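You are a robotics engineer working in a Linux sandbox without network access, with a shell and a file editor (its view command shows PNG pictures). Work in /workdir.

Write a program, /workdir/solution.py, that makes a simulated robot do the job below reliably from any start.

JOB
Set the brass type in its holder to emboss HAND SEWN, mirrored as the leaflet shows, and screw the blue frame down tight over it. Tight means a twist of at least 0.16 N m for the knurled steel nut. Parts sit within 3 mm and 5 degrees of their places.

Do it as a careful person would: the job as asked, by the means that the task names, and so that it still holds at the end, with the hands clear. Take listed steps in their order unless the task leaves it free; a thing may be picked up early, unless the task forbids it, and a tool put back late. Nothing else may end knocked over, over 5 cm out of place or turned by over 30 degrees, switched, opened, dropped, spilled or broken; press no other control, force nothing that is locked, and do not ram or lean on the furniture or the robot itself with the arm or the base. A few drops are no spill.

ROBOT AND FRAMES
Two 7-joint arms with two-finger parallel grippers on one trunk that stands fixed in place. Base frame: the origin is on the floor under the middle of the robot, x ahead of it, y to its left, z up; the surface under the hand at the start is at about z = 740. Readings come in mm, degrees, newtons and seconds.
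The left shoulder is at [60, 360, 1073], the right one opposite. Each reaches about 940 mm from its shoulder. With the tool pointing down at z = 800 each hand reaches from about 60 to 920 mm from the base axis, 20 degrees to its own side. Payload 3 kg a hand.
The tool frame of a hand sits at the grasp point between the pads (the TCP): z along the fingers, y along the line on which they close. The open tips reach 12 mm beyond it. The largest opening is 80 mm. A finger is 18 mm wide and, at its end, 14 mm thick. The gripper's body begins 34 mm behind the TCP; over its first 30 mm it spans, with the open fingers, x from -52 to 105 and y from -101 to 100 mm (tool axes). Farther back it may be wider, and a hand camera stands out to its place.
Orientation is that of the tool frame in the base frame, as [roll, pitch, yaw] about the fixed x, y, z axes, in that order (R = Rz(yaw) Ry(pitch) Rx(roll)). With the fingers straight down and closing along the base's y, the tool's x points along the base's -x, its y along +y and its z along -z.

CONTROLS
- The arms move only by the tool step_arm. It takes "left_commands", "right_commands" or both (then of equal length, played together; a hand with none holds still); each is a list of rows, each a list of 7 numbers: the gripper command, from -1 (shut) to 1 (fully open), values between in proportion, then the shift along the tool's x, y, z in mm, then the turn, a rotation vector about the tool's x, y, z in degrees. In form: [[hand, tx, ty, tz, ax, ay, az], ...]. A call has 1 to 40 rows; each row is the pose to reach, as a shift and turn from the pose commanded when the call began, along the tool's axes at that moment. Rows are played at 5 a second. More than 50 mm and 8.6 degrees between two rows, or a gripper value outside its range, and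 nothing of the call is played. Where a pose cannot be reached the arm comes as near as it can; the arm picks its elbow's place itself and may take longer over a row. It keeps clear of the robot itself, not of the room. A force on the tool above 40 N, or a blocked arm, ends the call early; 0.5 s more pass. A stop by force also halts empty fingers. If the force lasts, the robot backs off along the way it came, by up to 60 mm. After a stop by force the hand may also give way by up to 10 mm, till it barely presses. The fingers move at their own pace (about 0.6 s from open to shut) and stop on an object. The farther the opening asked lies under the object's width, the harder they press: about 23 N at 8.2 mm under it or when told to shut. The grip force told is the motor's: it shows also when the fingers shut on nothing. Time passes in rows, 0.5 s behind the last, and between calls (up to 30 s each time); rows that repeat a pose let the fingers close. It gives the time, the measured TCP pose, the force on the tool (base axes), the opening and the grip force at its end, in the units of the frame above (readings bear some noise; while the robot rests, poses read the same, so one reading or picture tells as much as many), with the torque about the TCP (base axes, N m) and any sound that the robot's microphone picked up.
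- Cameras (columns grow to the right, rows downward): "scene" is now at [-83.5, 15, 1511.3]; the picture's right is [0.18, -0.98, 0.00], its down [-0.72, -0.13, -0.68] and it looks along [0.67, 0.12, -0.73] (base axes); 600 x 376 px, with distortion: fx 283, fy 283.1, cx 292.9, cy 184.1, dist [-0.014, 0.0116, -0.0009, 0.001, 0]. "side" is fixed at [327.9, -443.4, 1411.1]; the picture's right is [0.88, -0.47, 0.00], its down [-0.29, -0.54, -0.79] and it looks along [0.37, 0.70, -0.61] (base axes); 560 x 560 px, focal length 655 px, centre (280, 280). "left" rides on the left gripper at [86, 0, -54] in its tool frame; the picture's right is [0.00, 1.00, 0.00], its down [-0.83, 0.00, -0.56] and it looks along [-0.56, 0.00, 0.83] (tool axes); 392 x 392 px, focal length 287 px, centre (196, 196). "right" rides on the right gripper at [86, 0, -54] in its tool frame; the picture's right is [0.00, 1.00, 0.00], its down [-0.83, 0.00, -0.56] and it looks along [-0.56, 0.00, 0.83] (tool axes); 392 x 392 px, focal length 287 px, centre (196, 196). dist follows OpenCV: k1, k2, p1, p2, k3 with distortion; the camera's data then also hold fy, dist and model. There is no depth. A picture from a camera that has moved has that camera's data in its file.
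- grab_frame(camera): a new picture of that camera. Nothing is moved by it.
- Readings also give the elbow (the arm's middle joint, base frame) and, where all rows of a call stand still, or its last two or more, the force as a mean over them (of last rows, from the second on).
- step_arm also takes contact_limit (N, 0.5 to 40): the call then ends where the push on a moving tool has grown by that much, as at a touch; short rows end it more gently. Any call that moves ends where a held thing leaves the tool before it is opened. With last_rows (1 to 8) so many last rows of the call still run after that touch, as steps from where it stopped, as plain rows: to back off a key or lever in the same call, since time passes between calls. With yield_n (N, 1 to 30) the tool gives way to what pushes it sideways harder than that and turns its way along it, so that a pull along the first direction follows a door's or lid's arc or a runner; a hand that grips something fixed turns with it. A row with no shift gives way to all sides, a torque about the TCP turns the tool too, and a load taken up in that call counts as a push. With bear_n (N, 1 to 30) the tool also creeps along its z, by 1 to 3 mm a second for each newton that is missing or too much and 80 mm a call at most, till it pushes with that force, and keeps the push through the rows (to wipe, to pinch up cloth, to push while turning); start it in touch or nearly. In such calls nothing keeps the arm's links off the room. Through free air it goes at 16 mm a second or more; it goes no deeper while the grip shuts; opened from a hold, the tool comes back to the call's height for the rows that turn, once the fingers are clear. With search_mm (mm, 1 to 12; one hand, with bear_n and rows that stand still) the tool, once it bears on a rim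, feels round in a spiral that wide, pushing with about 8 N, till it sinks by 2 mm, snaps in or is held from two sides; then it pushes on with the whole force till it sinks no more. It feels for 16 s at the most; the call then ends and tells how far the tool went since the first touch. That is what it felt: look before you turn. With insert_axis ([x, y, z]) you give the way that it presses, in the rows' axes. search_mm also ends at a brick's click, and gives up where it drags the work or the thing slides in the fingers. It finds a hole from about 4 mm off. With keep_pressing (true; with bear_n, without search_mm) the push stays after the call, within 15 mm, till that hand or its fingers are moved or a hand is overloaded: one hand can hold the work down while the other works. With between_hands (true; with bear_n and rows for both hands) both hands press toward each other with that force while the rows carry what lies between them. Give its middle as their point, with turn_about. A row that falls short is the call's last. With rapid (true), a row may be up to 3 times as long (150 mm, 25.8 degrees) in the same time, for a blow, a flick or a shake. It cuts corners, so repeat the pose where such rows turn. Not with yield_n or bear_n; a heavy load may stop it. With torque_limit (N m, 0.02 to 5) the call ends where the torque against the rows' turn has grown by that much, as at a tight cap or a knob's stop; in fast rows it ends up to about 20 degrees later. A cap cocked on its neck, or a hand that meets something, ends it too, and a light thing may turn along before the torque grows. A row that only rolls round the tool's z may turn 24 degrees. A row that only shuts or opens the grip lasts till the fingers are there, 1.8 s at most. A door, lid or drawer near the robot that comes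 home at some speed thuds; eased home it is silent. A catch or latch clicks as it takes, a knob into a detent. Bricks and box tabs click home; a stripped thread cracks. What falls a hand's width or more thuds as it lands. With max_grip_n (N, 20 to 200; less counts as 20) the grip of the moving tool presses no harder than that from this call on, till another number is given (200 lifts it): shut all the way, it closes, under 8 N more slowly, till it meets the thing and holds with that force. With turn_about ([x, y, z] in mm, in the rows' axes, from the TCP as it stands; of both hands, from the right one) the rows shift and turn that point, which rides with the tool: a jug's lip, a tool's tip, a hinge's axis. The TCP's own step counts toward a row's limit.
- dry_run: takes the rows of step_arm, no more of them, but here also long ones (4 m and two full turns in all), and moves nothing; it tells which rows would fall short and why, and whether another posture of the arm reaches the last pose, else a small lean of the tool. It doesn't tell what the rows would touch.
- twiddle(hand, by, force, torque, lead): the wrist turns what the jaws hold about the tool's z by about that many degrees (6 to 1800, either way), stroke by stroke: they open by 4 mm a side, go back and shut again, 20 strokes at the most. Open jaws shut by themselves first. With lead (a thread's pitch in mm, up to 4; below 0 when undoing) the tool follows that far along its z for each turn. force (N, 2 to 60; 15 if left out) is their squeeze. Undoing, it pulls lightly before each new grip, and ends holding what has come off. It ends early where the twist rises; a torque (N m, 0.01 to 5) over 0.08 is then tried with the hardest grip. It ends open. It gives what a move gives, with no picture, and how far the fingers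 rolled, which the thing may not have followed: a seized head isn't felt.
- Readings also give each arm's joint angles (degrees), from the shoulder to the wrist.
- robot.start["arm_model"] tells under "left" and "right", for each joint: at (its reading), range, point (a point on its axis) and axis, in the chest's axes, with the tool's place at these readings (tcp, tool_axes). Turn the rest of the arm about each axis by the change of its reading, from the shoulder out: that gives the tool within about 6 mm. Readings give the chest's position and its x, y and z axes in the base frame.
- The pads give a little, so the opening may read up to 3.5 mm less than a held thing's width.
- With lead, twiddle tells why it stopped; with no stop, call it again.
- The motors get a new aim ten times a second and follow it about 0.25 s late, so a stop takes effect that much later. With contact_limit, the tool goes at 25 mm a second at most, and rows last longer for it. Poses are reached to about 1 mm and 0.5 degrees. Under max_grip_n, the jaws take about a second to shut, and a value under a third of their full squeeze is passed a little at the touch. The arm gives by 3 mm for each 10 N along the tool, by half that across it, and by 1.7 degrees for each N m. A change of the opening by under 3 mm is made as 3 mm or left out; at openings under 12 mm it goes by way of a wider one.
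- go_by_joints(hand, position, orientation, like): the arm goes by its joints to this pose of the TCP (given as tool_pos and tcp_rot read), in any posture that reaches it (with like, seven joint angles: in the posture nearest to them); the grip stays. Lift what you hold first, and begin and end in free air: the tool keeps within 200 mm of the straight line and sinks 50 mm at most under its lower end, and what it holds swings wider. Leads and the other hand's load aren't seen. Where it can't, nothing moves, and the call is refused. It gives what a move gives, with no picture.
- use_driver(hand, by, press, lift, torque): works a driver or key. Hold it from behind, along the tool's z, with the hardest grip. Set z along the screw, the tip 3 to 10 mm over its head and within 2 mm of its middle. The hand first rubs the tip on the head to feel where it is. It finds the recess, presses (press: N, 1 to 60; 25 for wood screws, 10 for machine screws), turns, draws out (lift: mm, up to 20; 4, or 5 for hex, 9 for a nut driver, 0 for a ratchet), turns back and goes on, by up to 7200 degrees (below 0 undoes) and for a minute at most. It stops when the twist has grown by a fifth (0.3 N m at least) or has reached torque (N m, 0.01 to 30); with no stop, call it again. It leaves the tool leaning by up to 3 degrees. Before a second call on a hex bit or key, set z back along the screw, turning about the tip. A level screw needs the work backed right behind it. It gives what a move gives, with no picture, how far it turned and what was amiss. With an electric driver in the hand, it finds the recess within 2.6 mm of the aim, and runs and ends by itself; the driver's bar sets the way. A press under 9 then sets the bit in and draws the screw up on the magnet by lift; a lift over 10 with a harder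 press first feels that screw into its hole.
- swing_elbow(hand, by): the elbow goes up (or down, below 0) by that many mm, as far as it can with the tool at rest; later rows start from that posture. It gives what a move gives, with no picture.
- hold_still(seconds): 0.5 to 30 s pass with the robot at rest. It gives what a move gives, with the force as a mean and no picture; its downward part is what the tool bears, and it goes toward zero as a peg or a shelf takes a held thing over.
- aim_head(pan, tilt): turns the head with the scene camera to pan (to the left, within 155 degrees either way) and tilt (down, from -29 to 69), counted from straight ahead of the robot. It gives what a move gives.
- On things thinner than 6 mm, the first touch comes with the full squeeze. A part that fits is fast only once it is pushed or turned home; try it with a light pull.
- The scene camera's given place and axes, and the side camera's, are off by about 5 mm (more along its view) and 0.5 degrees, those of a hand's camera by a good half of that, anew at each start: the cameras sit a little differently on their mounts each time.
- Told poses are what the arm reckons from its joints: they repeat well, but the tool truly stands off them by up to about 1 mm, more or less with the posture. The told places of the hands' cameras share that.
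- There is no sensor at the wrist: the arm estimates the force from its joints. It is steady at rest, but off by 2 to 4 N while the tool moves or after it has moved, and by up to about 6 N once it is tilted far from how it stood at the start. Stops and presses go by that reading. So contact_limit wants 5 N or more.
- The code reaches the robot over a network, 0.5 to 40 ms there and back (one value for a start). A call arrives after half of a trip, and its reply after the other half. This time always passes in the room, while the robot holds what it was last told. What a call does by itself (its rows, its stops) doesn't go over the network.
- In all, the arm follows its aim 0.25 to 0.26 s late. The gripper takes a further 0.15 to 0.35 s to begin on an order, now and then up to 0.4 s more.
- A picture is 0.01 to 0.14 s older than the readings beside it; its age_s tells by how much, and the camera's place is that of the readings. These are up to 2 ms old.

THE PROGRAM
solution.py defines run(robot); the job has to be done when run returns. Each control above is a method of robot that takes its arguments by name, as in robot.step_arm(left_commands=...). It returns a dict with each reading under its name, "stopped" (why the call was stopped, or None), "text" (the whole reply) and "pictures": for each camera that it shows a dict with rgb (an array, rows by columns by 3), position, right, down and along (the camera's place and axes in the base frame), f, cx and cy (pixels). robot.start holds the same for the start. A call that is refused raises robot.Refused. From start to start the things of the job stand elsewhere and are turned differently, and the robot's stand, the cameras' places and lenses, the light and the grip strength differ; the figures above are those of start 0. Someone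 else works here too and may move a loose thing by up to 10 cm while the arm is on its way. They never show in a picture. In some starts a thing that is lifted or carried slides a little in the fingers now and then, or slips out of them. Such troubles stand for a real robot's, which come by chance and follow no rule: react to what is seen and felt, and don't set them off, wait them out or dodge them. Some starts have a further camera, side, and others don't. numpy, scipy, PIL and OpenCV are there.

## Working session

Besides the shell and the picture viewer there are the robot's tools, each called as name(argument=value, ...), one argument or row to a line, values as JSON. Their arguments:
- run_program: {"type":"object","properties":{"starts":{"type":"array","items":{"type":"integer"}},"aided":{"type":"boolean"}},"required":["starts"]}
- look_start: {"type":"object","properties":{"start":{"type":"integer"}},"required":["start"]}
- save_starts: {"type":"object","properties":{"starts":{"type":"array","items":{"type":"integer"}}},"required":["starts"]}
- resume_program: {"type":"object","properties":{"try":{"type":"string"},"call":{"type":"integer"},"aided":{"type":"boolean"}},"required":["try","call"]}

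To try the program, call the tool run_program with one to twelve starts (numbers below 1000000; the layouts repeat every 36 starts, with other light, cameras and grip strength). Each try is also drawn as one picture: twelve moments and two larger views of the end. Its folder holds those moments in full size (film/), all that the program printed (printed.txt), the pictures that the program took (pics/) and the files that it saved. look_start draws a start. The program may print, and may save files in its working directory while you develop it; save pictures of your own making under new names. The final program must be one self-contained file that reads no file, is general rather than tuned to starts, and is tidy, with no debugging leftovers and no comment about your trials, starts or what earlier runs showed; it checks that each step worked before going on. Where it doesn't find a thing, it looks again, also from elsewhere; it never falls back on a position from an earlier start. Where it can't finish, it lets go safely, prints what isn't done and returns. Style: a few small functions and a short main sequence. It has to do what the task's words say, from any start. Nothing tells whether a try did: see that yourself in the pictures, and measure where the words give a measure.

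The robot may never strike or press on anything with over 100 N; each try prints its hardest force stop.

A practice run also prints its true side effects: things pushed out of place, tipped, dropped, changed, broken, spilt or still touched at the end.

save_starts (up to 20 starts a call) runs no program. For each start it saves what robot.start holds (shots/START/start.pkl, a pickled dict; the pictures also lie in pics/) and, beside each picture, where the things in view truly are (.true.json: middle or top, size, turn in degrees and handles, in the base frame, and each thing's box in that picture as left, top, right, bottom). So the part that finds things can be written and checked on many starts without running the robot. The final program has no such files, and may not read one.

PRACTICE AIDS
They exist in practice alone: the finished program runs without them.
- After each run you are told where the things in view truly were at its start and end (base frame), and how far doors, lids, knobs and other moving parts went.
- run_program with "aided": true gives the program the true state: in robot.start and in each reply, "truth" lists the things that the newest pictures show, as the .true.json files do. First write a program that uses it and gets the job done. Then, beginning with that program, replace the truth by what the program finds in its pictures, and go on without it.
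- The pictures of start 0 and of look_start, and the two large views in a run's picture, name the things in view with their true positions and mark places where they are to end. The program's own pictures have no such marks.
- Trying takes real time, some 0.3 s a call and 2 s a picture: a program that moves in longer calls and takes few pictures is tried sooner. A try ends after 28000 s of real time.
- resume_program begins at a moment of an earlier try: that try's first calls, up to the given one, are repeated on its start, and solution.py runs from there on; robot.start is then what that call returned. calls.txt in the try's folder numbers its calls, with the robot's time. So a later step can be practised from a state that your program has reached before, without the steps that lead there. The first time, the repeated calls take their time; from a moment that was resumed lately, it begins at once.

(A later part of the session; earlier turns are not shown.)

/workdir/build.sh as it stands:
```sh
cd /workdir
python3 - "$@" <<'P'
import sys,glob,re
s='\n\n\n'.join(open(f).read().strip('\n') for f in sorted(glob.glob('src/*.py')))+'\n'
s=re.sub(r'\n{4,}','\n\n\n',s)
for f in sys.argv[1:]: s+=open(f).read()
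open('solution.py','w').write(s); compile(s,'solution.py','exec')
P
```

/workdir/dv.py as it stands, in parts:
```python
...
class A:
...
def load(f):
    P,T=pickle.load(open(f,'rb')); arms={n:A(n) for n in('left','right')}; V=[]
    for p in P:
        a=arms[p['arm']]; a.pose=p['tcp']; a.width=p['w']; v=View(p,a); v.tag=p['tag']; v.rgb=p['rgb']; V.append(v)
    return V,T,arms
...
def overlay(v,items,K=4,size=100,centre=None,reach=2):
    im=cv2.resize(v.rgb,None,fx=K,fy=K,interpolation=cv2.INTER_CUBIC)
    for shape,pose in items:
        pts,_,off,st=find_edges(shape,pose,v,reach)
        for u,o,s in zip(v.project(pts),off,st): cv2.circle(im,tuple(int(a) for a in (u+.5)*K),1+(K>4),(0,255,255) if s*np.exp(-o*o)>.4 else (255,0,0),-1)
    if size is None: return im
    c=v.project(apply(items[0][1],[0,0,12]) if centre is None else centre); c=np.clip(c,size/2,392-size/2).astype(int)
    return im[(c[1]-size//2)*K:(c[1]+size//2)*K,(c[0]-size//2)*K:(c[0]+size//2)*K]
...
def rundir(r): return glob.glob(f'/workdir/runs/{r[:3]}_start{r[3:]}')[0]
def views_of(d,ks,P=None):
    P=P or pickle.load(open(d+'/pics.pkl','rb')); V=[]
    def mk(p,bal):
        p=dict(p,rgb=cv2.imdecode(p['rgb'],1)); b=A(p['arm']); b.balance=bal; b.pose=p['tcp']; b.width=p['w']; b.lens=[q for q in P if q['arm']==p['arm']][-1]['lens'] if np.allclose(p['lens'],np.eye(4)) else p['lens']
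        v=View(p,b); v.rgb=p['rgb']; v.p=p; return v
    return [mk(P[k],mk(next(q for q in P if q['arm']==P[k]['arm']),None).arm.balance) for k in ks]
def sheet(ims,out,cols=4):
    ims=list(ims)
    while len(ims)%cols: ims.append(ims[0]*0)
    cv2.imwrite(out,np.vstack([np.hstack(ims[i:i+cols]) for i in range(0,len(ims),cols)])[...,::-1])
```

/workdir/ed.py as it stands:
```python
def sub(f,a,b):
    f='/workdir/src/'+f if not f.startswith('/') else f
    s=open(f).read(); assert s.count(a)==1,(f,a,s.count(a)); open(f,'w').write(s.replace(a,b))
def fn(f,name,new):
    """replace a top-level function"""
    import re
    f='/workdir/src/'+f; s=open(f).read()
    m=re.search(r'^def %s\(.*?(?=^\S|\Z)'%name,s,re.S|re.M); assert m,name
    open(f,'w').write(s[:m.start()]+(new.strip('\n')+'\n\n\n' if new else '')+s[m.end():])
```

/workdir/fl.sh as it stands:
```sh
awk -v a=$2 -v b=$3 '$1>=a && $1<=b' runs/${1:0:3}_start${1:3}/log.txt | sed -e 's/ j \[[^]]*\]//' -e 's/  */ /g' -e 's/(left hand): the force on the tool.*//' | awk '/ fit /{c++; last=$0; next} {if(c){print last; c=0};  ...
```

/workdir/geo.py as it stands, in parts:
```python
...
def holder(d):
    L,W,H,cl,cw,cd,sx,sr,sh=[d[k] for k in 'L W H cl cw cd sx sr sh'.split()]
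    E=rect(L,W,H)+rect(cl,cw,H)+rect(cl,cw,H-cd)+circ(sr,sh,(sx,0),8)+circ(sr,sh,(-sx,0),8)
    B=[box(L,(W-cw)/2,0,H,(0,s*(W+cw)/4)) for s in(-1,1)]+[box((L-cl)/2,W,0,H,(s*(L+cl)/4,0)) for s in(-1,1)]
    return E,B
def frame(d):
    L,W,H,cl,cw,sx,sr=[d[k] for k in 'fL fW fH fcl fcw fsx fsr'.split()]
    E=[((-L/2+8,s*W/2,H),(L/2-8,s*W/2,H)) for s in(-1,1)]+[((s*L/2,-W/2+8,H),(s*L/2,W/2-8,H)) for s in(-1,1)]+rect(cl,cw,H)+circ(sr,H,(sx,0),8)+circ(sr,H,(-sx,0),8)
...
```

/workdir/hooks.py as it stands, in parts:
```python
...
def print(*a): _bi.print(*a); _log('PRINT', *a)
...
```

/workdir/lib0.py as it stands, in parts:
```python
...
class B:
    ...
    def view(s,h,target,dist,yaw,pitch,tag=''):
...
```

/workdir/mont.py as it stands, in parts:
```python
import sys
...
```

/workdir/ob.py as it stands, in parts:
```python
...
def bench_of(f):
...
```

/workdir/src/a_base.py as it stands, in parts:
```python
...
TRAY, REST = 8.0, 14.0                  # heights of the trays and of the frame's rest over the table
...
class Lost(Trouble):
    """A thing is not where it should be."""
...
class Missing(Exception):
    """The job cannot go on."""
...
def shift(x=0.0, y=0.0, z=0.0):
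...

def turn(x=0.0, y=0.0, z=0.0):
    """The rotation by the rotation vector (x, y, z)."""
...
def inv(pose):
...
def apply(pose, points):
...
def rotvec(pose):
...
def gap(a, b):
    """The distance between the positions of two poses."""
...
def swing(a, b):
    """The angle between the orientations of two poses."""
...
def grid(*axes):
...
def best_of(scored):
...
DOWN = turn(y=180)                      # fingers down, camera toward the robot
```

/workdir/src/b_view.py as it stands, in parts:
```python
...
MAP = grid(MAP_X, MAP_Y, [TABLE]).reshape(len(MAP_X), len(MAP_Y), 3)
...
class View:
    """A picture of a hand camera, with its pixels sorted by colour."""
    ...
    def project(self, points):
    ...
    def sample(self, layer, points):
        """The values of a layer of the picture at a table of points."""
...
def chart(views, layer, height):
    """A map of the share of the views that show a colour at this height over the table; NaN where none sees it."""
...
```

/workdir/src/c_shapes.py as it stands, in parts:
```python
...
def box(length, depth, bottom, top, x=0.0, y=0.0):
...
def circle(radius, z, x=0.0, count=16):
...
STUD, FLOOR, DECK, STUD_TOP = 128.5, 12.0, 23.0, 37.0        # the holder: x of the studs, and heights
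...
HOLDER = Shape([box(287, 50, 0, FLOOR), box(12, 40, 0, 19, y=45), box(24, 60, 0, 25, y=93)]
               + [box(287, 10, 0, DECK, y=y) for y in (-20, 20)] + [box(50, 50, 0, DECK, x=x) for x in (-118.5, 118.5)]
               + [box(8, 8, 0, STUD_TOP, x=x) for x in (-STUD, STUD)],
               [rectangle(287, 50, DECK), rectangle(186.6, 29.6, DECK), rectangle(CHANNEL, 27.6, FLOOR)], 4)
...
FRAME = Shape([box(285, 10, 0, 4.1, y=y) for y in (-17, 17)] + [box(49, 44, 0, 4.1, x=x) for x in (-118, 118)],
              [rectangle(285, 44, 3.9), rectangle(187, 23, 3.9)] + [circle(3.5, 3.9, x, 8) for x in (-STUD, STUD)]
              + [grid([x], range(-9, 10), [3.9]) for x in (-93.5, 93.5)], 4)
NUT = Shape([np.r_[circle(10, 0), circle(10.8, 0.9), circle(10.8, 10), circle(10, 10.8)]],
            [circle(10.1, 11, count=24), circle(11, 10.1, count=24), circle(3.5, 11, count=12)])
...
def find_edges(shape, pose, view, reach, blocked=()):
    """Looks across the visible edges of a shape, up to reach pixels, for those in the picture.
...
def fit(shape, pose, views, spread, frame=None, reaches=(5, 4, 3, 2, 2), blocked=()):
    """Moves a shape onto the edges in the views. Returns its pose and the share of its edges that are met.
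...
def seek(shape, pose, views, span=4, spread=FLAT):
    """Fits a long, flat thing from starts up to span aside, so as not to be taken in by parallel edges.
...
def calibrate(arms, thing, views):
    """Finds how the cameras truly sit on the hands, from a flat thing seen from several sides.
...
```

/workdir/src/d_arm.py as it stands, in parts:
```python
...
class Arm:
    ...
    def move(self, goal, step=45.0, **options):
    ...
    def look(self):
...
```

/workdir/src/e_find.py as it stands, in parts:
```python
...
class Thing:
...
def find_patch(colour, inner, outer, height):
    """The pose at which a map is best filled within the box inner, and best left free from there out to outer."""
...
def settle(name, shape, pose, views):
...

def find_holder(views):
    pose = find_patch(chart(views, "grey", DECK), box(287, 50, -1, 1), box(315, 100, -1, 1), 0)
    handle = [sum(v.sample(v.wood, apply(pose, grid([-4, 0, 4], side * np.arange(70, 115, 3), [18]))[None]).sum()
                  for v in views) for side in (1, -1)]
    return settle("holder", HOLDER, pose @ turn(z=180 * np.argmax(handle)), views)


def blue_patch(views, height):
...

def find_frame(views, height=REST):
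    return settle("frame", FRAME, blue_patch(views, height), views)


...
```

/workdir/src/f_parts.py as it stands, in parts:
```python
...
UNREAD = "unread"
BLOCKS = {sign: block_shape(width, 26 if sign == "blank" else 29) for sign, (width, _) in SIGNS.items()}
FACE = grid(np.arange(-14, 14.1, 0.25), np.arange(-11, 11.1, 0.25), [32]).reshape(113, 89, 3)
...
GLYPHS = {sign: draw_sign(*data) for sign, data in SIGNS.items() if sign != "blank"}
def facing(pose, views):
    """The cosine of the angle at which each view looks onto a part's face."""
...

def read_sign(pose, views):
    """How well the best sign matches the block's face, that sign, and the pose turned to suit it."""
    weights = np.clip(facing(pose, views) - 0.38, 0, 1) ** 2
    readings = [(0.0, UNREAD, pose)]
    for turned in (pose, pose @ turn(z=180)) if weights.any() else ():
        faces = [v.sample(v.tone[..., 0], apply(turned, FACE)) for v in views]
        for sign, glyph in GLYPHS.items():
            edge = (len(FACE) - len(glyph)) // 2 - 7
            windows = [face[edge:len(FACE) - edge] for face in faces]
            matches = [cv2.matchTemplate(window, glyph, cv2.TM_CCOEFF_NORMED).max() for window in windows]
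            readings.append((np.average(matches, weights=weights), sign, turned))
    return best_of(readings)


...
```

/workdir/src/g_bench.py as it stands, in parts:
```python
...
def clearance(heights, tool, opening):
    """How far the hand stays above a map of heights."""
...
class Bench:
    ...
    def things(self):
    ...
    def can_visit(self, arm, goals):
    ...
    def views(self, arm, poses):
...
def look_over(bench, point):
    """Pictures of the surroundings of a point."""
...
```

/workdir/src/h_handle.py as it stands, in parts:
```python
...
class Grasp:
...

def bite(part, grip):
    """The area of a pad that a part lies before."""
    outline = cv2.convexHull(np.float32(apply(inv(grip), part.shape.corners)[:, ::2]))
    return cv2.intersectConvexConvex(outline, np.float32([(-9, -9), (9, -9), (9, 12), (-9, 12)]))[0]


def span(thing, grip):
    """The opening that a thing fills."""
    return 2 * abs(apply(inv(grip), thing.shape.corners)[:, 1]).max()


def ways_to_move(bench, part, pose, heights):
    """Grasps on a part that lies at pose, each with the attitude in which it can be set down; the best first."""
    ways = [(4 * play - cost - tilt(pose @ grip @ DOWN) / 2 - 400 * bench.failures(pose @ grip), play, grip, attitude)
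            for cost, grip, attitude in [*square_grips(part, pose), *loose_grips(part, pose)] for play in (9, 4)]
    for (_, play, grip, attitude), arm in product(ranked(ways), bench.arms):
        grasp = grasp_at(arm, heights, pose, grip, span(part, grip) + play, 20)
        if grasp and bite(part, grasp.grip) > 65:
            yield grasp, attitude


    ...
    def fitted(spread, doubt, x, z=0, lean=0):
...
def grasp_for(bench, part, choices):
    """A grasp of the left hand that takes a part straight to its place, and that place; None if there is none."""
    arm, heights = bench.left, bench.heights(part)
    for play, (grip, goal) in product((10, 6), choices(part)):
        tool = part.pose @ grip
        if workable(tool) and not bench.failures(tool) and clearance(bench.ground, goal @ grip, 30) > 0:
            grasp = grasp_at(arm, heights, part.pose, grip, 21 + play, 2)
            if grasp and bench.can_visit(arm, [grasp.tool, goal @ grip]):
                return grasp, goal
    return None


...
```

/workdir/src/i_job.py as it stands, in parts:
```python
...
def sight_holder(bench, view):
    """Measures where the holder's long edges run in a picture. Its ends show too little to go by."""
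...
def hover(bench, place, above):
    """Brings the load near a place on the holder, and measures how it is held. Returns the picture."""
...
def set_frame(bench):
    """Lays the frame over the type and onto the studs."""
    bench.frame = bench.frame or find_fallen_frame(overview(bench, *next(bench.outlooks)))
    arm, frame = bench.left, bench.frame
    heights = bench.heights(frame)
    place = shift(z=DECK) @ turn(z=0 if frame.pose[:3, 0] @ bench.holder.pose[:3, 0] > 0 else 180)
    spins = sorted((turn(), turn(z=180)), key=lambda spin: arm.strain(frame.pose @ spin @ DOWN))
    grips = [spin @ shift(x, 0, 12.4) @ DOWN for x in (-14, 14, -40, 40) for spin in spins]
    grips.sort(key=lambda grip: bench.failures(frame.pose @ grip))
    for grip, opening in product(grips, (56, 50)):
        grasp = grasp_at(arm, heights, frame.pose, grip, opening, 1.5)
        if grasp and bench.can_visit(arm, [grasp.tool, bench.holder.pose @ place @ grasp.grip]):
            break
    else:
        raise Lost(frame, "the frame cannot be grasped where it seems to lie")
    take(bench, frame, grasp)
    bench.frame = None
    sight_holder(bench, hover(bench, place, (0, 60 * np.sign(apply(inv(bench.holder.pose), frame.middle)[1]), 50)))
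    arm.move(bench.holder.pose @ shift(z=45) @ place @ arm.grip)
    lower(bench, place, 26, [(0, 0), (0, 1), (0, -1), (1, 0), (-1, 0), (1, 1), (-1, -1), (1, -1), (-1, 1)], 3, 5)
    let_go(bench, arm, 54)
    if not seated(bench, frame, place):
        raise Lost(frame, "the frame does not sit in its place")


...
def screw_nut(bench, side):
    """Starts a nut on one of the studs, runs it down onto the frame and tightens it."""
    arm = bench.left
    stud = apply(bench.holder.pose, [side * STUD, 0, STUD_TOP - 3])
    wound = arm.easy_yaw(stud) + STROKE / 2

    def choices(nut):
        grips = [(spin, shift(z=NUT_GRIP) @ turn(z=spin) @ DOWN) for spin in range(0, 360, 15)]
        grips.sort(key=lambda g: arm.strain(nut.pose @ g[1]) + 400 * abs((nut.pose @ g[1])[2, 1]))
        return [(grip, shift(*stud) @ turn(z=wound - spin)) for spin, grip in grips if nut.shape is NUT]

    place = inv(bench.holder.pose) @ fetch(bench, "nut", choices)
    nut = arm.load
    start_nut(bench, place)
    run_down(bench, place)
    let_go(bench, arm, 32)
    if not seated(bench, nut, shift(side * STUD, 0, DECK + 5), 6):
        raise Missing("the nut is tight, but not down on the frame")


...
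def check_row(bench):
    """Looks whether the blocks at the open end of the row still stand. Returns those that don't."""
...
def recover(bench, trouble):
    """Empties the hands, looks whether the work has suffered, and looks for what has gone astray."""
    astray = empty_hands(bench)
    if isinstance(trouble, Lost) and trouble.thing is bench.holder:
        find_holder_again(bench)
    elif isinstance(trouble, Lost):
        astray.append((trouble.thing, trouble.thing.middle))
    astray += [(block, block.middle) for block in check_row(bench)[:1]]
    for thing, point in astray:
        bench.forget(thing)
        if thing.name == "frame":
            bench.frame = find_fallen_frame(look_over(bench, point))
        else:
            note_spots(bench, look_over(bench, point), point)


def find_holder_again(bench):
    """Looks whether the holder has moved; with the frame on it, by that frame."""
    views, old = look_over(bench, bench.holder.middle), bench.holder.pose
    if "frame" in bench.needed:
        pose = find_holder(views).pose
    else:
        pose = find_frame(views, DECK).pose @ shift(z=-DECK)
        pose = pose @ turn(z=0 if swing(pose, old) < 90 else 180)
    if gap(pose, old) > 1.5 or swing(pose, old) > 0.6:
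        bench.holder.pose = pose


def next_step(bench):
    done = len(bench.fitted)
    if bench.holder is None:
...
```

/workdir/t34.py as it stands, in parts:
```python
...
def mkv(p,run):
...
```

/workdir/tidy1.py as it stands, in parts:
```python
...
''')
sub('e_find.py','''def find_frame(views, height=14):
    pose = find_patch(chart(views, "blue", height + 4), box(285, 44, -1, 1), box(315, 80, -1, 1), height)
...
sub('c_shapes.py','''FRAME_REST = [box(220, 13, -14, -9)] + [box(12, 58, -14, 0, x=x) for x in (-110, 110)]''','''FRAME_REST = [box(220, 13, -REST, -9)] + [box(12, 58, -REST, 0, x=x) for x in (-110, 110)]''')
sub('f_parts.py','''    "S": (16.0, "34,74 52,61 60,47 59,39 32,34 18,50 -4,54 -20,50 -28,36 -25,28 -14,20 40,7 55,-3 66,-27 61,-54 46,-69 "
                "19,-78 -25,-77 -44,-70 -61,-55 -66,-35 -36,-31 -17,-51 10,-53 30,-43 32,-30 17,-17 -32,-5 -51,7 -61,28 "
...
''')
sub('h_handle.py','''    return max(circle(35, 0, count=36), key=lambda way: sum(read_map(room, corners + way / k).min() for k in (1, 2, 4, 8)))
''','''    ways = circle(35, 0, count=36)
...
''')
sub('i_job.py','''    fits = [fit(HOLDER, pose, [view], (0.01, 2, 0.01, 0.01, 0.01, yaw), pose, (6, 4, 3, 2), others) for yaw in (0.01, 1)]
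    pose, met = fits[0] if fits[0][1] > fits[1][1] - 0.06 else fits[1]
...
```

```bash
cd /workdir && export OMP_NUM_THREADS=1 OPENBLAS_NUM_THREADS=1 && cat > fix2.py <<'P'
from ed import *
fn('f_parts.py','read_sign','''
def sign_match(sign, pose, view):
    """How well a sign matches the face of a block at pose, give or take 2 mm."""
    edge = (len(FACE) - len(GLYPHS[sign])) // 2 - 7
    face = view.sample(view.tone[..., 0], apply(pose, FACE[edge:len(FACE) - edge]))
    return cv2.matchTemplate(face, GLYPHS[sign], cv2.TM_CCOEFF_NORMED).max()


def read_sign(pose, views):
    """How well the best sign matches the block's face, that sign, and the pose turned to suit it."""
    weights = np.clip(facing(pose, views) - 0.38, 0, 1) ** 2
    if not weights.any():
        return 0.0, UNREAD, pose
    return best_of((np.average([sign_match(sign, turned, view) for view in views], weights=weights), sign, turned)
                   for turned in (pose, pose @ turn(z=180)) for sign in GLYPHS)
''')
fn('i_job.py','seated','''
def shows(view, part, others):
    """Whether a picture shows a part at its pose: a letter by its sign, any other part by its edges."""
    if part.name in GLYPHS:
        return sign_match(part.name, part.pose, view) > 0.58
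    play, reaches = (1, (3, 2, 2)) if part.name == "blank" else (2.5, (7, 5, 4, 3, 2))
    return fit(part.shape, part.pose, [view], (play, play, 0.3, 0.3, 0.3, 1), reaches=reaches, blocked=others)[1] > 0.5


def seated(bench, part, place):
    """Whether a part sits in its place on the holder, seen from above or else from aside. If so, it is noted there."""
    arm, others = bench.left, [(thing.shape, thing.pose) for thing in bench.things()]
    part.pose = bench.holder.pose @ place
    for pose in (arm.aim, *(shift(z=10) @ arm.aim @ shift(15, y) for y in (30, -30))):
        if shows(bench.views(arm, [pose])[0], part, others):
            bench.fitted.append((part, place))
            return True
    return False
''')
sub('i_job.py','shift(side * STUD, 0, DECK + 5), 6)','shift(side * STUD, 0, DECK + 5))')
sub('i_job.py','''    sight_holder(bench, hover(bench, place, (0, 60 * np.sign(apply(inv(bench.holder.pose), frame.middle)[1]), 50)))
    arm.move(bench.holder.pose @ shift(z=45) @ place @ arm.grip)
''','''    hover(bench, place, (0, 70 * np.sign(apply(inv(bench.holder.pose), frame.middle)[1]), 50))
    arm.move(bench.holder.pose @ shift(z=45) @ place @ arm.grip)
    sight_holder(bench, arm.look())
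''')
# grasps must catch nothing else
sub('h_handle.py','''def bite(part, grip):
    """The area of a pad that a part lies before."""
    outline = cv2.convexHull(np.float32(apply(inv(grip), part.shape.corners)[:, ::2]))
    return cv2.intersectConvexConvex(outline, np.float32([(-9, -9), (9, -9), (9, 12), (-9, 12)]))[0]


def span(thing, grip):
    """The opening that a thing fills."""
    return 2 * abs(apply(inv(grip), thing.shape.corners)[:, 1]).max()
''','''def span(thing, grip):
    """The opening that a thing fills."""
    return 2 * abs(apply(inv(grip), thing.shape.corners)[:, 1]).max()


def bites(grasp, part, heights):
    """Whether the pads meet enough of a part as they shut, and catch nothing else."""
    outline = cv2.convexHull(np.float32(apply(inv(grasp.grip), part.shape.corners)[:, ::2]))
    area, _ = cv2.intersectConvexConvex(outline, np.float32([(-9, -9), (9, -9), (9, 12), (-9, 12)]))
    return area > 65 and clearance(heights, grasp.tool, min(span(part, grasp.grip), 20)) > 0
''')
sub('h_handle.py','if grasp and bite(part, grasp.grip) > 65:','if grasp and bites(grasp, part, heights):')
sub('h_handle.py','''            if grasp and bench.can_visit(arm, [grasp.tool, goal @ grip]):''','''            if grasp and bites(grasp, part, heights) and bench.can_visit(arm, [grasp.tool, goal @ grip]):''')
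P
python3 fix2.py && grep -n "def fetch" -A18 src/h_handle.py
```

```text
242:def fetch(bench, name, choices):
243-    """Gets a part into the left hand, once the holder is clear of strays. Returns the pose that it is to go to.
244-
245-    choices(part) lists the grips that will do, each with such a pose.
246-    """
247-    for _ in range(18):
248-        parts, strays = find_parts(bench, name), bench.strays()
249-        for part in parts:
250-            if part.name == name and not strays and (way := grasp_for(bench, part, choices)):
251-                take(bench, part, way[0])
252-                return way[1]
253-        parts = strays or parts
254-        if not any(move(bench, part) for move in (restage, slide_out) for part in parts):
255-            raise Lost(parts[0], f"the {parts[0].name} cannot be grasped where it seems to lie")
256-    raise Missing(f"the {name} does not come to hand")
257-
258-
```

```bash
cd /workdir && export OMP_NUM_THREADS=1 OPENBLAS_NUM_THREADS=1 && cat > fix3.py <<'P'
from ed import *
sub('h_handle.py','min(span(part, grasp.grip), 20)','span(part, grasp.grip) - 8')
sub('i_job.py','arm.aim @ shift(15, y)','arm.aim @ shift(-15, y)')
sub('h_handle.py','''where it seems to lie")
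    raise Missing(f"the {name} does not come to hand")''','''where it seems to lie")
        if strays and (upset := check_row(bench)):
            raise Lost(upset[0], f"the {upset[0].name} has left its place")
    raise Missing(f"the {name} does not come to hand")''')
fn('i_job.py','find_holder_again','''
def find_holder_again(bench):
    """Looks whether the holder has moved; with the frame on it, by that frame."""
    views, old = look_over(bench, bench.holder.middle), bench.holder.pose
    shape, colour, height = (HOLDER, "grey", 0) if "frame" in bench.needed else (FRAME, "blue", DECK)
    near = np.linalg.norm(MAP - old[:3, 3], axis=2) < 260
    patch = find_bar((chart(views, colour, DECK) + chart(views, "brass", DECK)) * near, height)
    met, pose = best_of(seek(shape, start, views) for start in (shift(z=height) @ old, patch))
    if met < 0.3:
        raise Lost(bench.holder, "the holder is not to be seen")
    pose = shift(z=-height) @ pose @ turn(z=0 if swing(pose, old) < 90 else 180)
    if gap(pose, old) > 1.5 or swing(pose, old) > 0.6:
        bench.holder.pose = pose
''')
sub('e_find.py','''def find_holder(views):
    pose = find_patch(chart(views, "grey", DECK), box(287, 50, -1, 1), box(315, 100, -1, 1), 0)
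''','''def find_bar(colour, height):
    """The pose of a patch of the holder's size."""
    return find_patch(colour, box(287, 50, -1, 1), box(315, 100, -1, 1), height)


def find_holder(views):
    pose = find_bar(chart(views, "grey", DECK), 0)
''')
sub('e_find.py','''def find_frame(views, height=REST):
    return settle("frame", FRAME, blue_patch(views, height), views)''','''def find_frame(views):
    return settle("frame", FRAME, blue_patch(views, REST), views)''')
P
python3 fix3.py && bash fl.sh 032263 395 425 150 | grep -v " pic " | head -12; grep -A12 "find_holder_again" runs/032_start2{57,60}/log.txt runs/02[2-9]*/log.txt | grep "pic " | sed 's/  */ /g' | cut -c1-60
```

```text
 399.2 #238 . l 19 [728.3 224.9 819.6] F [ 0.3 -0.4 1. ] Tz 0.06 w 20.5 41.2 
 399.2 #239 check_grip left 
 399.2 #239 fit <[729.5 245.3 55.2] y-93.1 t19.9> met 0.34 moved [-8.7 0.1 2.6] [ 0.1 0. -0. ] []
 399.2 #239 check_grip -> 0.72
 399.2 #239 hover -> 
 399.2 #239 fit <[729.3 243.7 -0. ] y-92.8 t0.0> met 0.84 moved [-0. 0. -0.] [-0. 0. 0.] [('type hol', [777.0, 241.0, 758.0], -93.0, 0)]
 399.2 #239 lower <[15.6 0. 12. ] y0.0 t0.0> 36 ((3 0) (4 0) (3 1) (3 -1)) 5 5
 400.4 #240 . l 3 [727.8 222.9 812.3] F [-1. -0.5 1.2] Tz 0.19 w 20.5 40.9 
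 402.9 #241 . l 10 {'contact_limit': 9} [728.3 222.6 775.7] F [ 0.1 -1.5 1.7] Tz 0.39 w 20.5 41.3 
 402.9 #241 lower -> -0.16
 404.6 #242 . l 6 [728.7 225.3 775.9] F [-0.6 -5.2 -1.6] Tz 0.13 w 20.5 41.1 
 406.1 #243 . l 2 [729. 225.9 776.9] F [0.3 0.6 2.3] Tz -0.05 w 30.7 0.1 
runs/032_start257/log.txt- 728.0 #449 pic 109
runs/032_start257/log.txt- 730.1 #451 pic 110
runs/032_start260/log.txt- 761.6 #467 pic 96
runs/032_start260/log.txt- 763.7 #469 pic 97
runs/025_start239/log.txt- 897.6 #506 pic 111
runs/025_start239/log.txt- 899.7 #508 pic 112
```

```bash
cd /workdir && export OMP_NUM_THREADS=1 OPENBLAS_NUM_THREADS=1 && bash fl.sh 032263 409 440 190 | grep -v " pic " | head -16; cat > t38.py <<'P'
import ob
from dv import *
for r,ks,st in (('032256',[134,135],12),('032257',[109,110],12),('032260',[96,97],14),('025239',[111,112],12),('032253',[83,84],7)):
    d=rundir(r); V=views_of(d,ks)
    ob.look_over=lambda b,p:V
    for off in (np.eye(4),shift(60,-70)@turn(z=15),shift(-90,20)@turn(z=-25),shift(5,2)):
        b=ob.bench_of(d+'/state%d.z'%st); old=b.holder.pose.copy(); b.holder.pose=old@off
        s0=ob.seek; M=[]
        def sk(*a): x=s0(*a); M.append(round(x[0],2)); return x
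        ob.seek=sk
        try: ob.find_holder_again(b); e=inv(old)@b.holder.pose; print(r,M,e[:3,3].round(1),rotvec(e).round(2))
        except ob.Trouble as t: print(r,M,t)
        ob.seek=s0
P
python3 t38.py
```

```text
 409.2 #245 . l 3 [728.6 225.9 821.1] F [-2.7 0.4 2.4] Tz 0.06 w 79.7 0.0 
 409.2 #246 fit <[728.7 228.2 12.9] y-93.1 t0.6> met 0.63 moved [-0.1 0.2 0.9] [-0.4 -0.5 -0.3] [('letter d', [729.0, 228.0, 768.0], -93.0, 0)]
 409.2 #246 seated -> True
 409.2 #246 set_block 7
 409.2 #246 restage N<[886.8 532.5 -0.1] y101.2 t0.0>
 409.2 #248 take N<[886.8 532.5 -0.1] y101.2 t0.0> G(left <[886.8 532.5 24.9] y11.2 t160.0> o25)
 413.5 #249 . l 18 [886.6 532.3 815.6] F [-0.4 1.2 2.6] Tz 0.05 w 25.4 0.1 
 413.5 #250 fit <[887.2 532.2 -0.1] y103.4 t0.0> met 0.75 moved [-0.4 -0.4 -0. ] [-0. -0. 2.1] [('letter n', [887.0, 532.0, 756.0], -79.0, 0)]
 416.5 #251 . l 9 {'contact_limit': 12} [887.2 532.3 764.6] F [0.3 0.1 1.3] Tz 0.33 w 25.4 0.1 
 417.8 #252 . l 2 [887.2 532.3 764.6] F [0.5 0.2 1.5] Tz 0.33 w 16.4 41.3 
 417.8 #252 set_down left <[445. 27.5 0. ] y-92.8 t0.0>
 419.2 #253 . l 21 [859.1 498.4 836.5] F [-0.2 1.1 1.9] Tz 0.05 w 0.0 29.4 stopped in row 4 (left hand): the held thing left the tool; the commanded pose is now the measured one 
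 419.2 #253 PRINT Setting right: the N slipped out of the fingers
 419.2 #253 recover the N slipped out of the fingers
 420.5 #254 . l 2 [859.3 498.6 836.2] F [0. 0.7 1.1] Tz -0.01 w 8.1 0.0 
 422.0 #255 . l 5 [859.5 497.8 880.9] F [-0.2 0. 2.2] Tz 0.04 w 8.1 0.1 
032256 [np.float64(0.65), np.float64(0.65)] [ 0.  0. -0.] [ 0.  0. -0.]
032256 [np.float64(0.21), np.float64(0.65)] [ 0.4 -0.4  0. ] [-0.    0.   -0.02]
032256 [np.float64(0.25), np.float64(0.65)] [ 0.4 -0.4  0. ] [-0.    0.   -0.02]
032256 [np.float64(0.65), np.float64(0.65)] [ 0.4 -0.4  0. ] [-0.    0.   -0.02]
032257 [np.float64(0.75), np.float64(0.75)] [0. 0. 0.] [0. 0. 0.]
032257 [np.float64(0.19), np.float64(0.75)] [-0.5  0.9  0. ] [-0.    0.    0.05]
032257 [np.float64(0.2), np.float64(0.75)] [-0.5  0.9  0. ] [-0.    0.    0.05]
032257 [np.float64(0.75), np.float64(0.75)] [-0.5  0.9 -0. ] [0.   0.   0.05]
032260 [np.float64(0.63), np.float64(0.63)] [-0.7  3.5  0. ] [-0.   -0.    1.05]
032260 [np.float64(0.16), np.float64(0.63)] [-0.7  3.5  0. ] [-0.   -0.    1.05]
032260 [np.float64(0.2), np.float64(0.63)] [-0.7  3.5  0. ] [-0.   -0.    1.05]
032260 [np.float64(0.63), np.float64(0.63)] [-0.7  3.5  0. ] [-0.   -0.    1.05]
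025239 [np.float64(0.71), np.float64(0.71)] [-2.2  0.7  0. ] [-0.   -0.    0.05]
025239 [np.float64(0.14), np.float64(0.71)] [-2.2  0.7  0. ] [-0.   -0.    0.05]
025239 [np.float64(0.25), np.float64(0.71)] [-2.2  0.7  0. ] [-0.   -0.    0.05]
025239 [np.float64(0.71), np.float64(0.71)] [-2.2  0.7  0. ] [0.   0.   0.06]
032253 [np.float64(0.7), np.float64(0.7)] [ 0. -0.  0.] [-0.  0. -0.]
032253 [np.float64(0.17), np.float64(0.7)] [-1.   0.5  0. ] [-0. -0. -0.]
032253 [np.float64(0.22), np.float64(0.7)] [-1.   0.5  0. ] [-0. -0. -0.]
032253 [np.float64(0.7), np.float64(0.7)] [-1.   0.5  0. ] [-0. -0. -0.]
```

```bash
cd /workdir && export OMP_NUM_THREADS=1 OPENBLAS_NUM_THREADS=1 && python3 - <<'P'
from ed import *
sub('i_job.py','''    if met < 0.3:
        raise Lost(bench.holder, "the holder is not to be seen")''','''    if met < 0.4:
        raise Lost(bench.holder, "the holder is not to be seen")''')
P
cat > t39.py <<'P'
from dv import *
import re
for r in ['0322%d'%k for k in (52,54,55,56,57,58,59,60,61,62)]:
    d=rundir(r); P=pickle.load(open(d+'/pics.pkl','rb')); n=next(k for k,p in enumerate(P) if not np.allclose(p['lens'],np.eye(4)))
    arms={a:A(a) for a in('left','right')}; V=[]
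    for p in P[:n]:
        a=arms[p['arm']]; a.pose=p['tcp']; a.width=p['w']; V.append(View(dict(p,rgb=cv2.imdecode(p['rgb'],1)),a))
    fr=find_frame(V[:8]); met=calibrate(list(arms.values()),fr,V)
    old=[q for q in P if q['arm']=='left'][-1]['lens']; e=inv(old)@arms['left'].lens
    h=find_holder(V); t=next(t for p in P for t in p['truth'] if 'holder' in t['name'])
    print(r,n,'met %.2f'%met,'lens change',e[:3,3].round(2),rotvec(e).round(2),'holder err',(apply(h.pose,[0,47.5,0])-t['centre'])[:2].round(1))
P
python3 t39.py; cat > t40.py <<'P'
from t34 import *
import ob
def shp(n): return BLOCKS.get(n) or dict(frame=FRAME,nut=NUT)[n]
N=Counter()
for c in C:
    v=mkv(c['pic'],c['run']); H=c['holder']; name,place=c['fitted'][-1]
    others=[(HOLDER,H)]+[(shp(n),H@p) for n,p in c['fitted'][:-1]]
    ok=ob.shows(v,Thing(name,shp(name),H@place),others); N[name if name in('nut','frame','blank') else 'sign',bool(ok)]+=1
    if not ok: print(c['id'],name)
print(N)
for k,name,i in ((116,'blank',5),(117,'blank',5),(82,'blank',5),(80,'D',6),(81,'D',6)):
    d=rundir('032253'); v=views_of(d,[k])[0]; b=ob.bench_of(d+'/state8.z'); T=b.things(); part=[t for t in T[-len(b.fitted):]][i]
    others=[(t.shape,t.pose) for t in T[:1]+T[-len(b.fitted):][:i]]
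    print(k,part.name,ob.shows(v,part,others),fit(part.shape,part.pose,[v],(1,1,.3,.3,.3,1),reaches=(3,2,2),blocked=others)[1])
P
python3 t40.py
```

```text
032252 14 met 0.87 lens change [ 0.    0.03 -0.05] [ 0.   -0.   -0.01] holder err [-0.8 -0.4]
032254 14 met 0.87 lens change [-0.09 -0.01 -0.03] [-0.    0.03  0.  ] holder err [0.4 0.4]
032255 14 met 0.87 lens change [ 0.18  0.03 -0.02] [ 0.   -0.05 -0.01] holder err [-0.5  0.2]
032256 14 met 0.85 lens change [0.12 0.01 0.14] [ 0.01 -0.04 -0.01] holder err [-0.8 -0.8]
032257 14 met 0.86 lens change [ 0.01 -0.08  0.27] [-0.02  0.   -0.  ] holder err [-0.3  0.3]
032258 14 met 0.89 lens change [ 0.07  0.01 -0.03] [ 0.   -0.03 -0.02] holder err [-1.5 -0.1]
032259 14 met 0.89 lens change [0.15 0.02 0.04] [ 0.01 -0.06 -0.01] holder err [-0.6  0.2]
032260 14 met 0.87 lens change [-0.01  0.02  0.  ] [ 0.01  0.   -0.02] holder err [-0.8  0.1]
032261 14 met 0.82 lens change [ 0.07 -0.01 -0.  ] [-0.   -0.02  0.01] holder err [-0.6 -0. ]
032262 14 met 0.89 lens change [0.04 0.04 0.03] [ 0.01 -0.01 -0.  ] holder err [-0.6 -0.4]
021160:65 blank
Counter({('sign', True): 470, ('blank', True): 48, ('frame', True): 36, ('nut', True): 36, ('blank', False): 1})
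116 blank False 0.31657093322536906
117 blank True 0.5869062303884814
82 blank True 0.6448218277782225
80 D True 0.5903767223419758
81 D True 0.6744312696161165
```

```bash
cd /workdir && export OMP_NUM_THREADS=1 OPENBLAS_NUM_THREADS=1 && python3 - <<'P'
from t34 import *
ims=[]
for c in C:
    if c['id'] in('021160:65','021160:56','032258:83','025238:119'):
        v=mkv(c['pic'],c['run']); H=c['holder']; name,place=c['fitted'][-1]
        ims.append(overlay(v,[(BLOCKS[name],H@place)],K=3,size=130)); print(c['id'],(H@place)[:3,3],[(t['centre'],t['yaw']) for t in c['pic']['truth'] if np.linalg.norm((t['centre']-(H@place)[:3,3])[:2])<6])
sheet(ims,'v37.png',4)
P
```

```text
021160:56 [684.26 253.25 752.  ] [([684.0, 254.0, 768.0], -92.0)]
021160:65 [681.96 203.2  752.  ] [([682.0, 204.0, 765.0], 88.0)]
025238:119 [591.63  16.91 751.99] [([592.0, 17.0, 768.0], -89.0)]
032258:83 [618.78 261.51 752.  ] [([619.0, 261.0, 765.0], -93.0)]
```

View /workdir/v37.png

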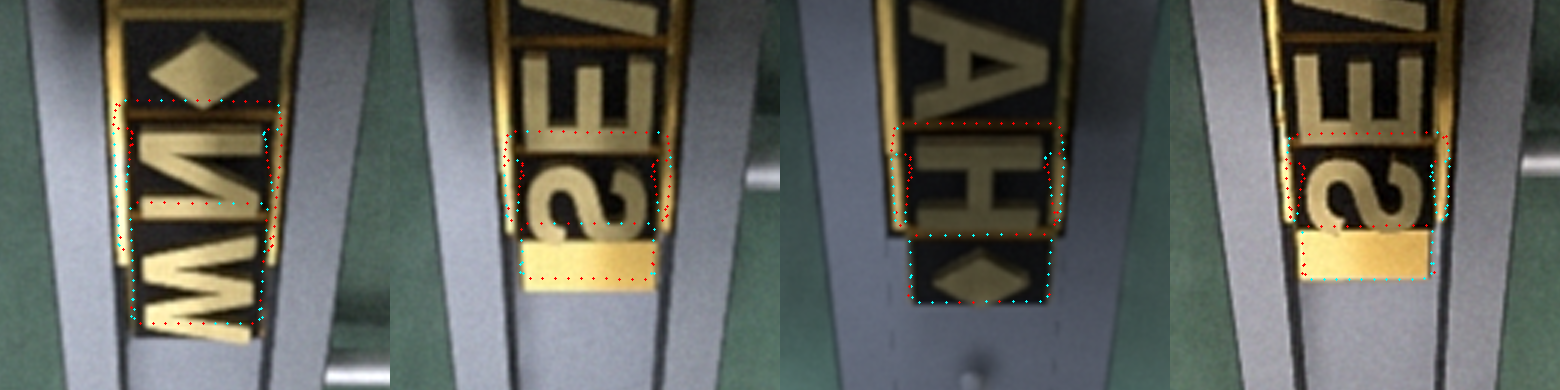

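```bash
cd /workdir && export OMP_NUM_THREADS=1 OPENBLAS_NUM_THREADS=1 && python3 - <<'P'
from ed import *
fn('i_job.py','shows','''
def shows(view, part, others):
    """Whether a picture shows a part at its pose: a letter by its sign, any other part by its edges."""
    if part.name in GLYPHS:
        return sign_match(part.name, part.pose, view) > 0.55
    top = apply(part.pose, grid(range(-4, 5), range(-8, 9), [26]))
    if part.name == "blank" and view.sample(view.brass, top[None]).mean() < 0.6:
        return False
    return fit(part.shape, part.pose, [view], (2, 2, 0.3, 0.3, 0.3, 1), None, (7, 5, 4, 3, 2), others)[1] > 0.45
''')
P
cat >> t40.py <<'P'
M=[]
for c in C:
    k=len(c['fitted'])
    if k not in(5,6): continue
    v=mkv(c['pic'],c['run']); H=c['holder']; others=[(HOLDER,H)]+[(shp(n),H@p) for n,p in c['fitted'][:5]]
    p=Thing('blank',BLOCKS['blank'],H@shift(0.8,0,12))
    M.append((k==6,round(float(fit(p.shape,p.pose,[v],(2,2,.3,.3,.3,1),None,(7,5,4,3,2),others)[1]),2),bool(ob.shows(v,p,others))))
print('absent taken for there',[m for m in M if not m[0] and m[2]],'of',sum(not m[0] for m in M)); print('lowest present',sorted(m for m in M if m[0])[:4])
P
python3 t40.py
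```

```text
022204:66 blank
Counter({('sign', True): 470, ('blank', True): 48, ('frame', True): 36, ('nut', True): 36, ('blank', False): 1})
116 blank False 0.31657093322536906
117 blank True 0.5869062303884814
82 blank True 0.6448218277782225
80 D True 0.5903767223419758
81 D True 0.6744312696161165
absent taken for there [] of 50
lowest present [(True, 0.42, False), (True, 0.45, False), (True, 0.46, True), (True, 0.49, True)]
```

```bash
cd /workdir && export OMP_NUM_THREADS=1 OPENBLAS_NUM_THREADS=1 && python3 - <<'P'
from t34 import *
def shp(n): return BLOCKS[n]
M=[]
for c in C:
    k=len(c['fitted'])
    if k not in(5,6): continue
    v=mkv(c['pic'],c['run']); H=c['holder']; others=[(HOLDER,H)]+[(shp(n),H@p) for n,p in c['fitted'][:5]]
    pose=H@shift(0.8,0,12); sh=BLOCKS['blank']
    br=v.sample(v.brass,apply(pose,grid(range(-4, 5), range(-8, 9), [26]))[None]).mean()
    near=max(fit(sh,pose@shift(x),[v],(1,1,.3,.3,.3,1),None,(3,2,2),others)[1] for x in(-2,0,2))
    M.append((k==6,round(float(near),2),round(float(br),2)))
print('absent, brass>.4',[m[1:] for m in M if not m[0] and m[2]>.4]); print('absent top',sorted(m[1:] for m in M if not m[0])[-4:]); print('lowest present',sorted(m[1:] for m in M if m[0])[:5])
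P
```

```text
absent, brass>.4 [(0.3, 1.0), (0.33, 1.0), (0.35, 1.0), (0.26, 1.0), (0.29, 1.0), (0.33, 1.0)]
absent top [(0.47, 0.03), (0.47, 0.04), (0.48, 0.02), (0.5, 0.01)]
lowest present [(0.47, 0.98), (0.56, 1.0), (0.6, 1.0), (0.6, 1.0), (0.61, 0.98)]
```

```bash
cd /workdir && export OMP_NUM_THREADS=1 OPENBLAS_NUM_THREADS=1 && python3 - <<'P'
from ed import *
sub('i_job.py','''    return fit(part.shape, part.pose, [view], (2, 2, 0.3, 0.3, 0.3, 1), None, (7, 5, 4, 3, 2), others)[1] > 0.45
''','''    starts = [part.pose @ shift(x, y) for x, y in grid((0, -2, 2), (0, -2, 2) if part.name == "nut" else [0])]
    return any(fit(part.shape, start, [view], (1, 1, 0.3, 0.3, 0.3, 1), None, (3, 2, 2), others)[1] > 0.42
               for start in starts)
''')
P
python3 t40.py | grep -v lowest; python3 - <<'P'
from t34 import *
def shp(n): return BLOCKS.get(n) or dict(frame=FRAME,nut=NUT)[n]
X=[]
for c in C:
    if len(c['fitted'])<12: continue
    v=mkv(c['pic'],c['run']); H=c['holder']; name,place=c['fitted'][-1]
    others=[(HOLDER,H)]+[(shp(n),H@p) for n,p in c['fitted'][:-1]]
    X.append((name,round(float(max(fit(shp(name),H@place@shift(x,y),[v],(1,1,.3,.3,.3,1),None,(3,2,2),others)[1] for x,y in grid((0,-2,2),(0,-2,2) if name=='nut' else [0]))),2)))
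print(sorted(X)[:3],sorted(x for x in X if x[0]=='nut')[:4])
P
bash build.sh hooks.py; python3 -c "import solution"
```

```text
Counter({('sign', True): 470, ('blank', True): 49, ('frame', True): 36, ('nut', True): 36})
116 blank False 0.31657093322536906
117 blank True 0.5869062303884814
82 blank True 0.6448218277782225
80 D True 0.5903767223419758
81 D True 0.6744312696161165
absent taken for there [] of 50
[('frame', 0.66), ('frame', 0.67), ('frame', 0.69)] [('nut', 0.55), ('nut', 0.58), ('nut', 0.59), ('nut', 0.6)]
```

```bash
cd /workdir && cat mkres.py; python3 mkres.py 1 032256:12 032253:7
```

```text
"""mkres.py STEPS RUN:STATE ... [extra.py]  (several resume states in one solution.py; stops after STEPS more parts)"""
import sys,base64,zlib,pickle,subprocess,glob
Z=[]
for a in [a for a in sys.argv[2:] if ':' in a]:
    r,s=a.split(':'); d=glob.glob(f'runs/{r[:3]}_start{r[3:]}')[0]; z=open(f'{d}/state{s}.z','rb').read(); Z.append(base64.b64encode(z))
    print(d[5:],'call',pickle.loads(zlib.decompress(z))['n'])
open('/tmp/res.py','w').write('''
_ALL=%r
_run2=run
def run(robot):
    global _RESUME, PARTS
    def d(z):
        st=_pk.loads(_zl.decompress(_b64.b64decode(z))); return sum(np.linalg.norm(a['pose'][:3,3]-robot.start[a['name']+'_tool_pos']) for a in st['arms']), len(st['bench']['fitted'])
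    _RESUME=min(_ALL,key=d); _S['stop']=d(_RESUME)[1]+%s
    _run2(robot)
_ns=next_step
def next_step(bench):
    if len(bench.fitted)>=_S['stop']: raise Missing('test over')
    _ns(bench)
'''%(Z,sys.argv[1]))
subprocess.run(['bash','build.sh','hooks.py','/tmp/res.py',*[a for a in sys.argv[2:] if ':' not in a]])
032_start256 call 536
032_start253 call 249
```

resume_program(
  try="032_start256",
  call=536,
  aided=true,
)

```text
start 256: the program ran to its end; ended at 925 s after 19 calls; force stops 0; side effects: none; picture: runs/033_start256/film.png
truly, at the start (base frame, mm): type holder middle [763.0, 152.0, 758.0], turned -84.0 degrees; diamond type block middle [552.0, 283.0, 756.0], turned 101.0 degrees; letter n type block middle [561.0, 534.0, 756.0], turned -179.0 degrees; letter w type block middle [478.0, 360.0, 756.0], turned 118.0 degrees; letter e type block middle [510.0, -40.0, 756.0], turned -24.0 degrees; letter s type block middle [643.0, 511.0, 748.0], turned -164.0 degrees; blank space block middle [685.0, 361.0, 761.0], turned -20.0 degrees; letter d type block middle [823.0, -28.0, 749.0], turned -178.0 degrees; letter n type block middle [546.0, 397.0, 756.0], turned -78.0 degrees; letter a type block middle [513.0, 175.0, 756.0], turned 64.0 degrees; letter h type block middle [792.0, 429.0, 764.0], turned 167.0 degrees; diamond type block middle [504.0, 126.0, 756.0], turned 34.0 degrees; blue clamp frame middle [618.0, 145.0, 756.0], turned -86.0 degrees; knurled steel nut middle [501.0, -147.0, 745.0], turned -29.0 degrees; knurled steel nut middle [520.0, -220.0, 745.0], turned -95.0 degrees; letter m type block middle [645.0, -105.0, 764.0], turned -90.0 degrees
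truly, at the end (base frame, mm): type holder middle [763.0, 152.0, 758.0], turned -84.0 degrees; diamond type block middle [725.0, 62.0, 768.0], turned 96.0 degrees; letter n type block middle [719.0, 115.0, 768.0], turned 96.0 degrees; letter w type block middle [711.0, 196.0, 768.0], turned -84.0 degrees; letter e type block middle [713.0, 176.0, 768.0], turned -84.0 degrees; letter s type block middle [715.0, 160.0, 768.0], turned -84.0 degrees; blank space block middle [716.0, 146.0, 765.0], turned -84.0 degrees; letter d type block middle [718.0, 132.0, 768.0], turned -84.0 degrees; letter n type block middle [709.0, 217.0, 768.0], turned -84.0 degrees; letter a type block middle [721.0, 97.0, 768.0], turned -84.0 degrees; letter h type block middle [723.0, 79.0, 768.0], turned 96.0 degrees; diamond type block middle [707.0, 232.0, 768.0], turned 96.0 degrees; blue clamp frame middle [716.0, 146.0, 765.0], turned -84.0 degrees; knurled steel nut middle [501.0, -147.0, 745.0], turned -29.0 degrees; knurled steel nut middle [520.0, -220.0, 745.0], turned -95.0 degrees; bare handle rod middle [665.0, -570.0, 860.0], turned -90.0 degrees
Stopped, as test over. Not in place: nut, nut
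t 925.1 calls 555 pics 4 cpu 0
```

```bash
cd /workdir && export OMP_NUM_THREADS=1 OPENBLAS_NUM_THREADS=1 && grep -v "t[0-9][0-9]\.[0-9]> met" runs/033_start256/log.txt | sed -e 's/ j \[[^]]*\]//' -e 's/  */ /g' | grep -A12 "hover ->" | cut -c1-160; python3 - <<'P'
from dv import *
d=rundir('033256'); V=views_of(d,[2]); v=V[0]
im=cv2.resize(v.rgb,None,fx=2,fy=2,interpolation=cv2.INTER_CUBIC)
import ob
H=v.p['fits'][0][1]
b=ob.bench_of(rundir('032256')+'/state12.z'); others=[(t.shape,t.pose) for t in b.things()[2:]]+[(FRAME,v.tool@shift(-13.3,-.8,12.9)@DOWN)]
pts,_,off,st=find_edges(HOLDER,H,v,2,others)
for u,o,s in zip(v.project(pts),off,st): cv2.circle(im,tuple(int(a) for a in (u+.5)*2),2,(0,255,255) if s*np.exp(-o*o)>.4 else (255,0,0),-1)
sheet([im],'v38.png',1)
P
```

```text
 907.1 #543 hover -> 
 908.7 #544 . l 4 [714.7 159.2 820.1] F [ 1.3 0.4 -3.4] Tz -0.05 w 43.5 42.8 
 908.7 #545 pic 2
 908.7 #545 fit <[715. 146.3 -0. ] y-84.0 t0.0> met 0.90 moved [ 0. -0.2 0. ] [-0. -0. 0.] [('type hol', [763.0, 152.0, 758.0], -84.0, 0)]
 908.7 #545 fit <[715. 146.3 -0. ] y-84.0 t0.0> met 0.91 moved [-0. -0.1 0. ] [-0. -0. 0.] [('type hol', [763.0, 152.0, 758.0], -84.0, 0)]
 908.7 #545 lower <[ 0. 0. 23.] y0.0 t0.0> 26 ((0 0) (0 1) (0 -1) (1 0)) 3 5
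 909.9 #546 . l 3 [714.9 159.1 801.1] F [ 1.3 0.2 -1.5] Tz -0.07 w 43.5 43.1 
 912.8 #547 . l 12 {'contact_limit': 9} [714.8 159. 775.6] F [0.4 3. 1.2] Tz 0.03 w 43.5 43.1 
 912.8 #547 lower -> 0.40
 914.2 #548 . l 2 [715. 158. 775.7] F [0.7 1.8 0. ] Tz -0.02 w 53.6 0.1 
 915.7 #549 . l 5 [714.9 158.6 820.6] F [ 0.4 -0.4 0. ] Tz 0.06 w 53.6 0.2 
 915.7 #549 seated frame<[617.1 144.3 14. ] y-86.2 t0.0> <[ 0. 0. 23.] y0.0 t0.0>
 917.2 #550 . l 3 [714.9 158.6 820.6] F [ 0.3 -0.4 0. ] Tz 0.06 w 79.6 0.0 
```

View /workdir/v38.png

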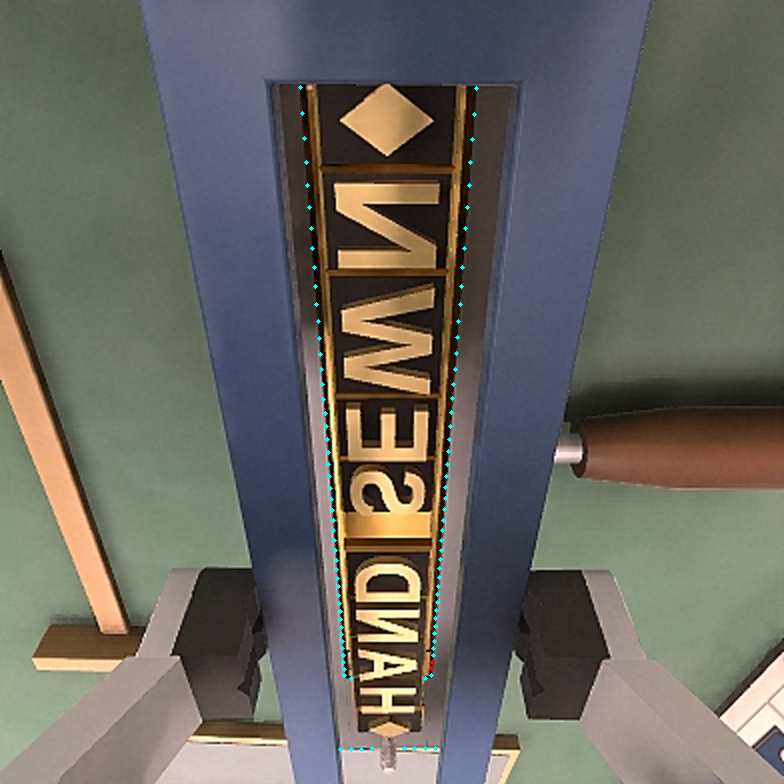

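```bash
cd /workdir && bash build.sh hooks.py && python3 -c "import solution" && cp -r src src_bak_034
```

```text
(no output)
```

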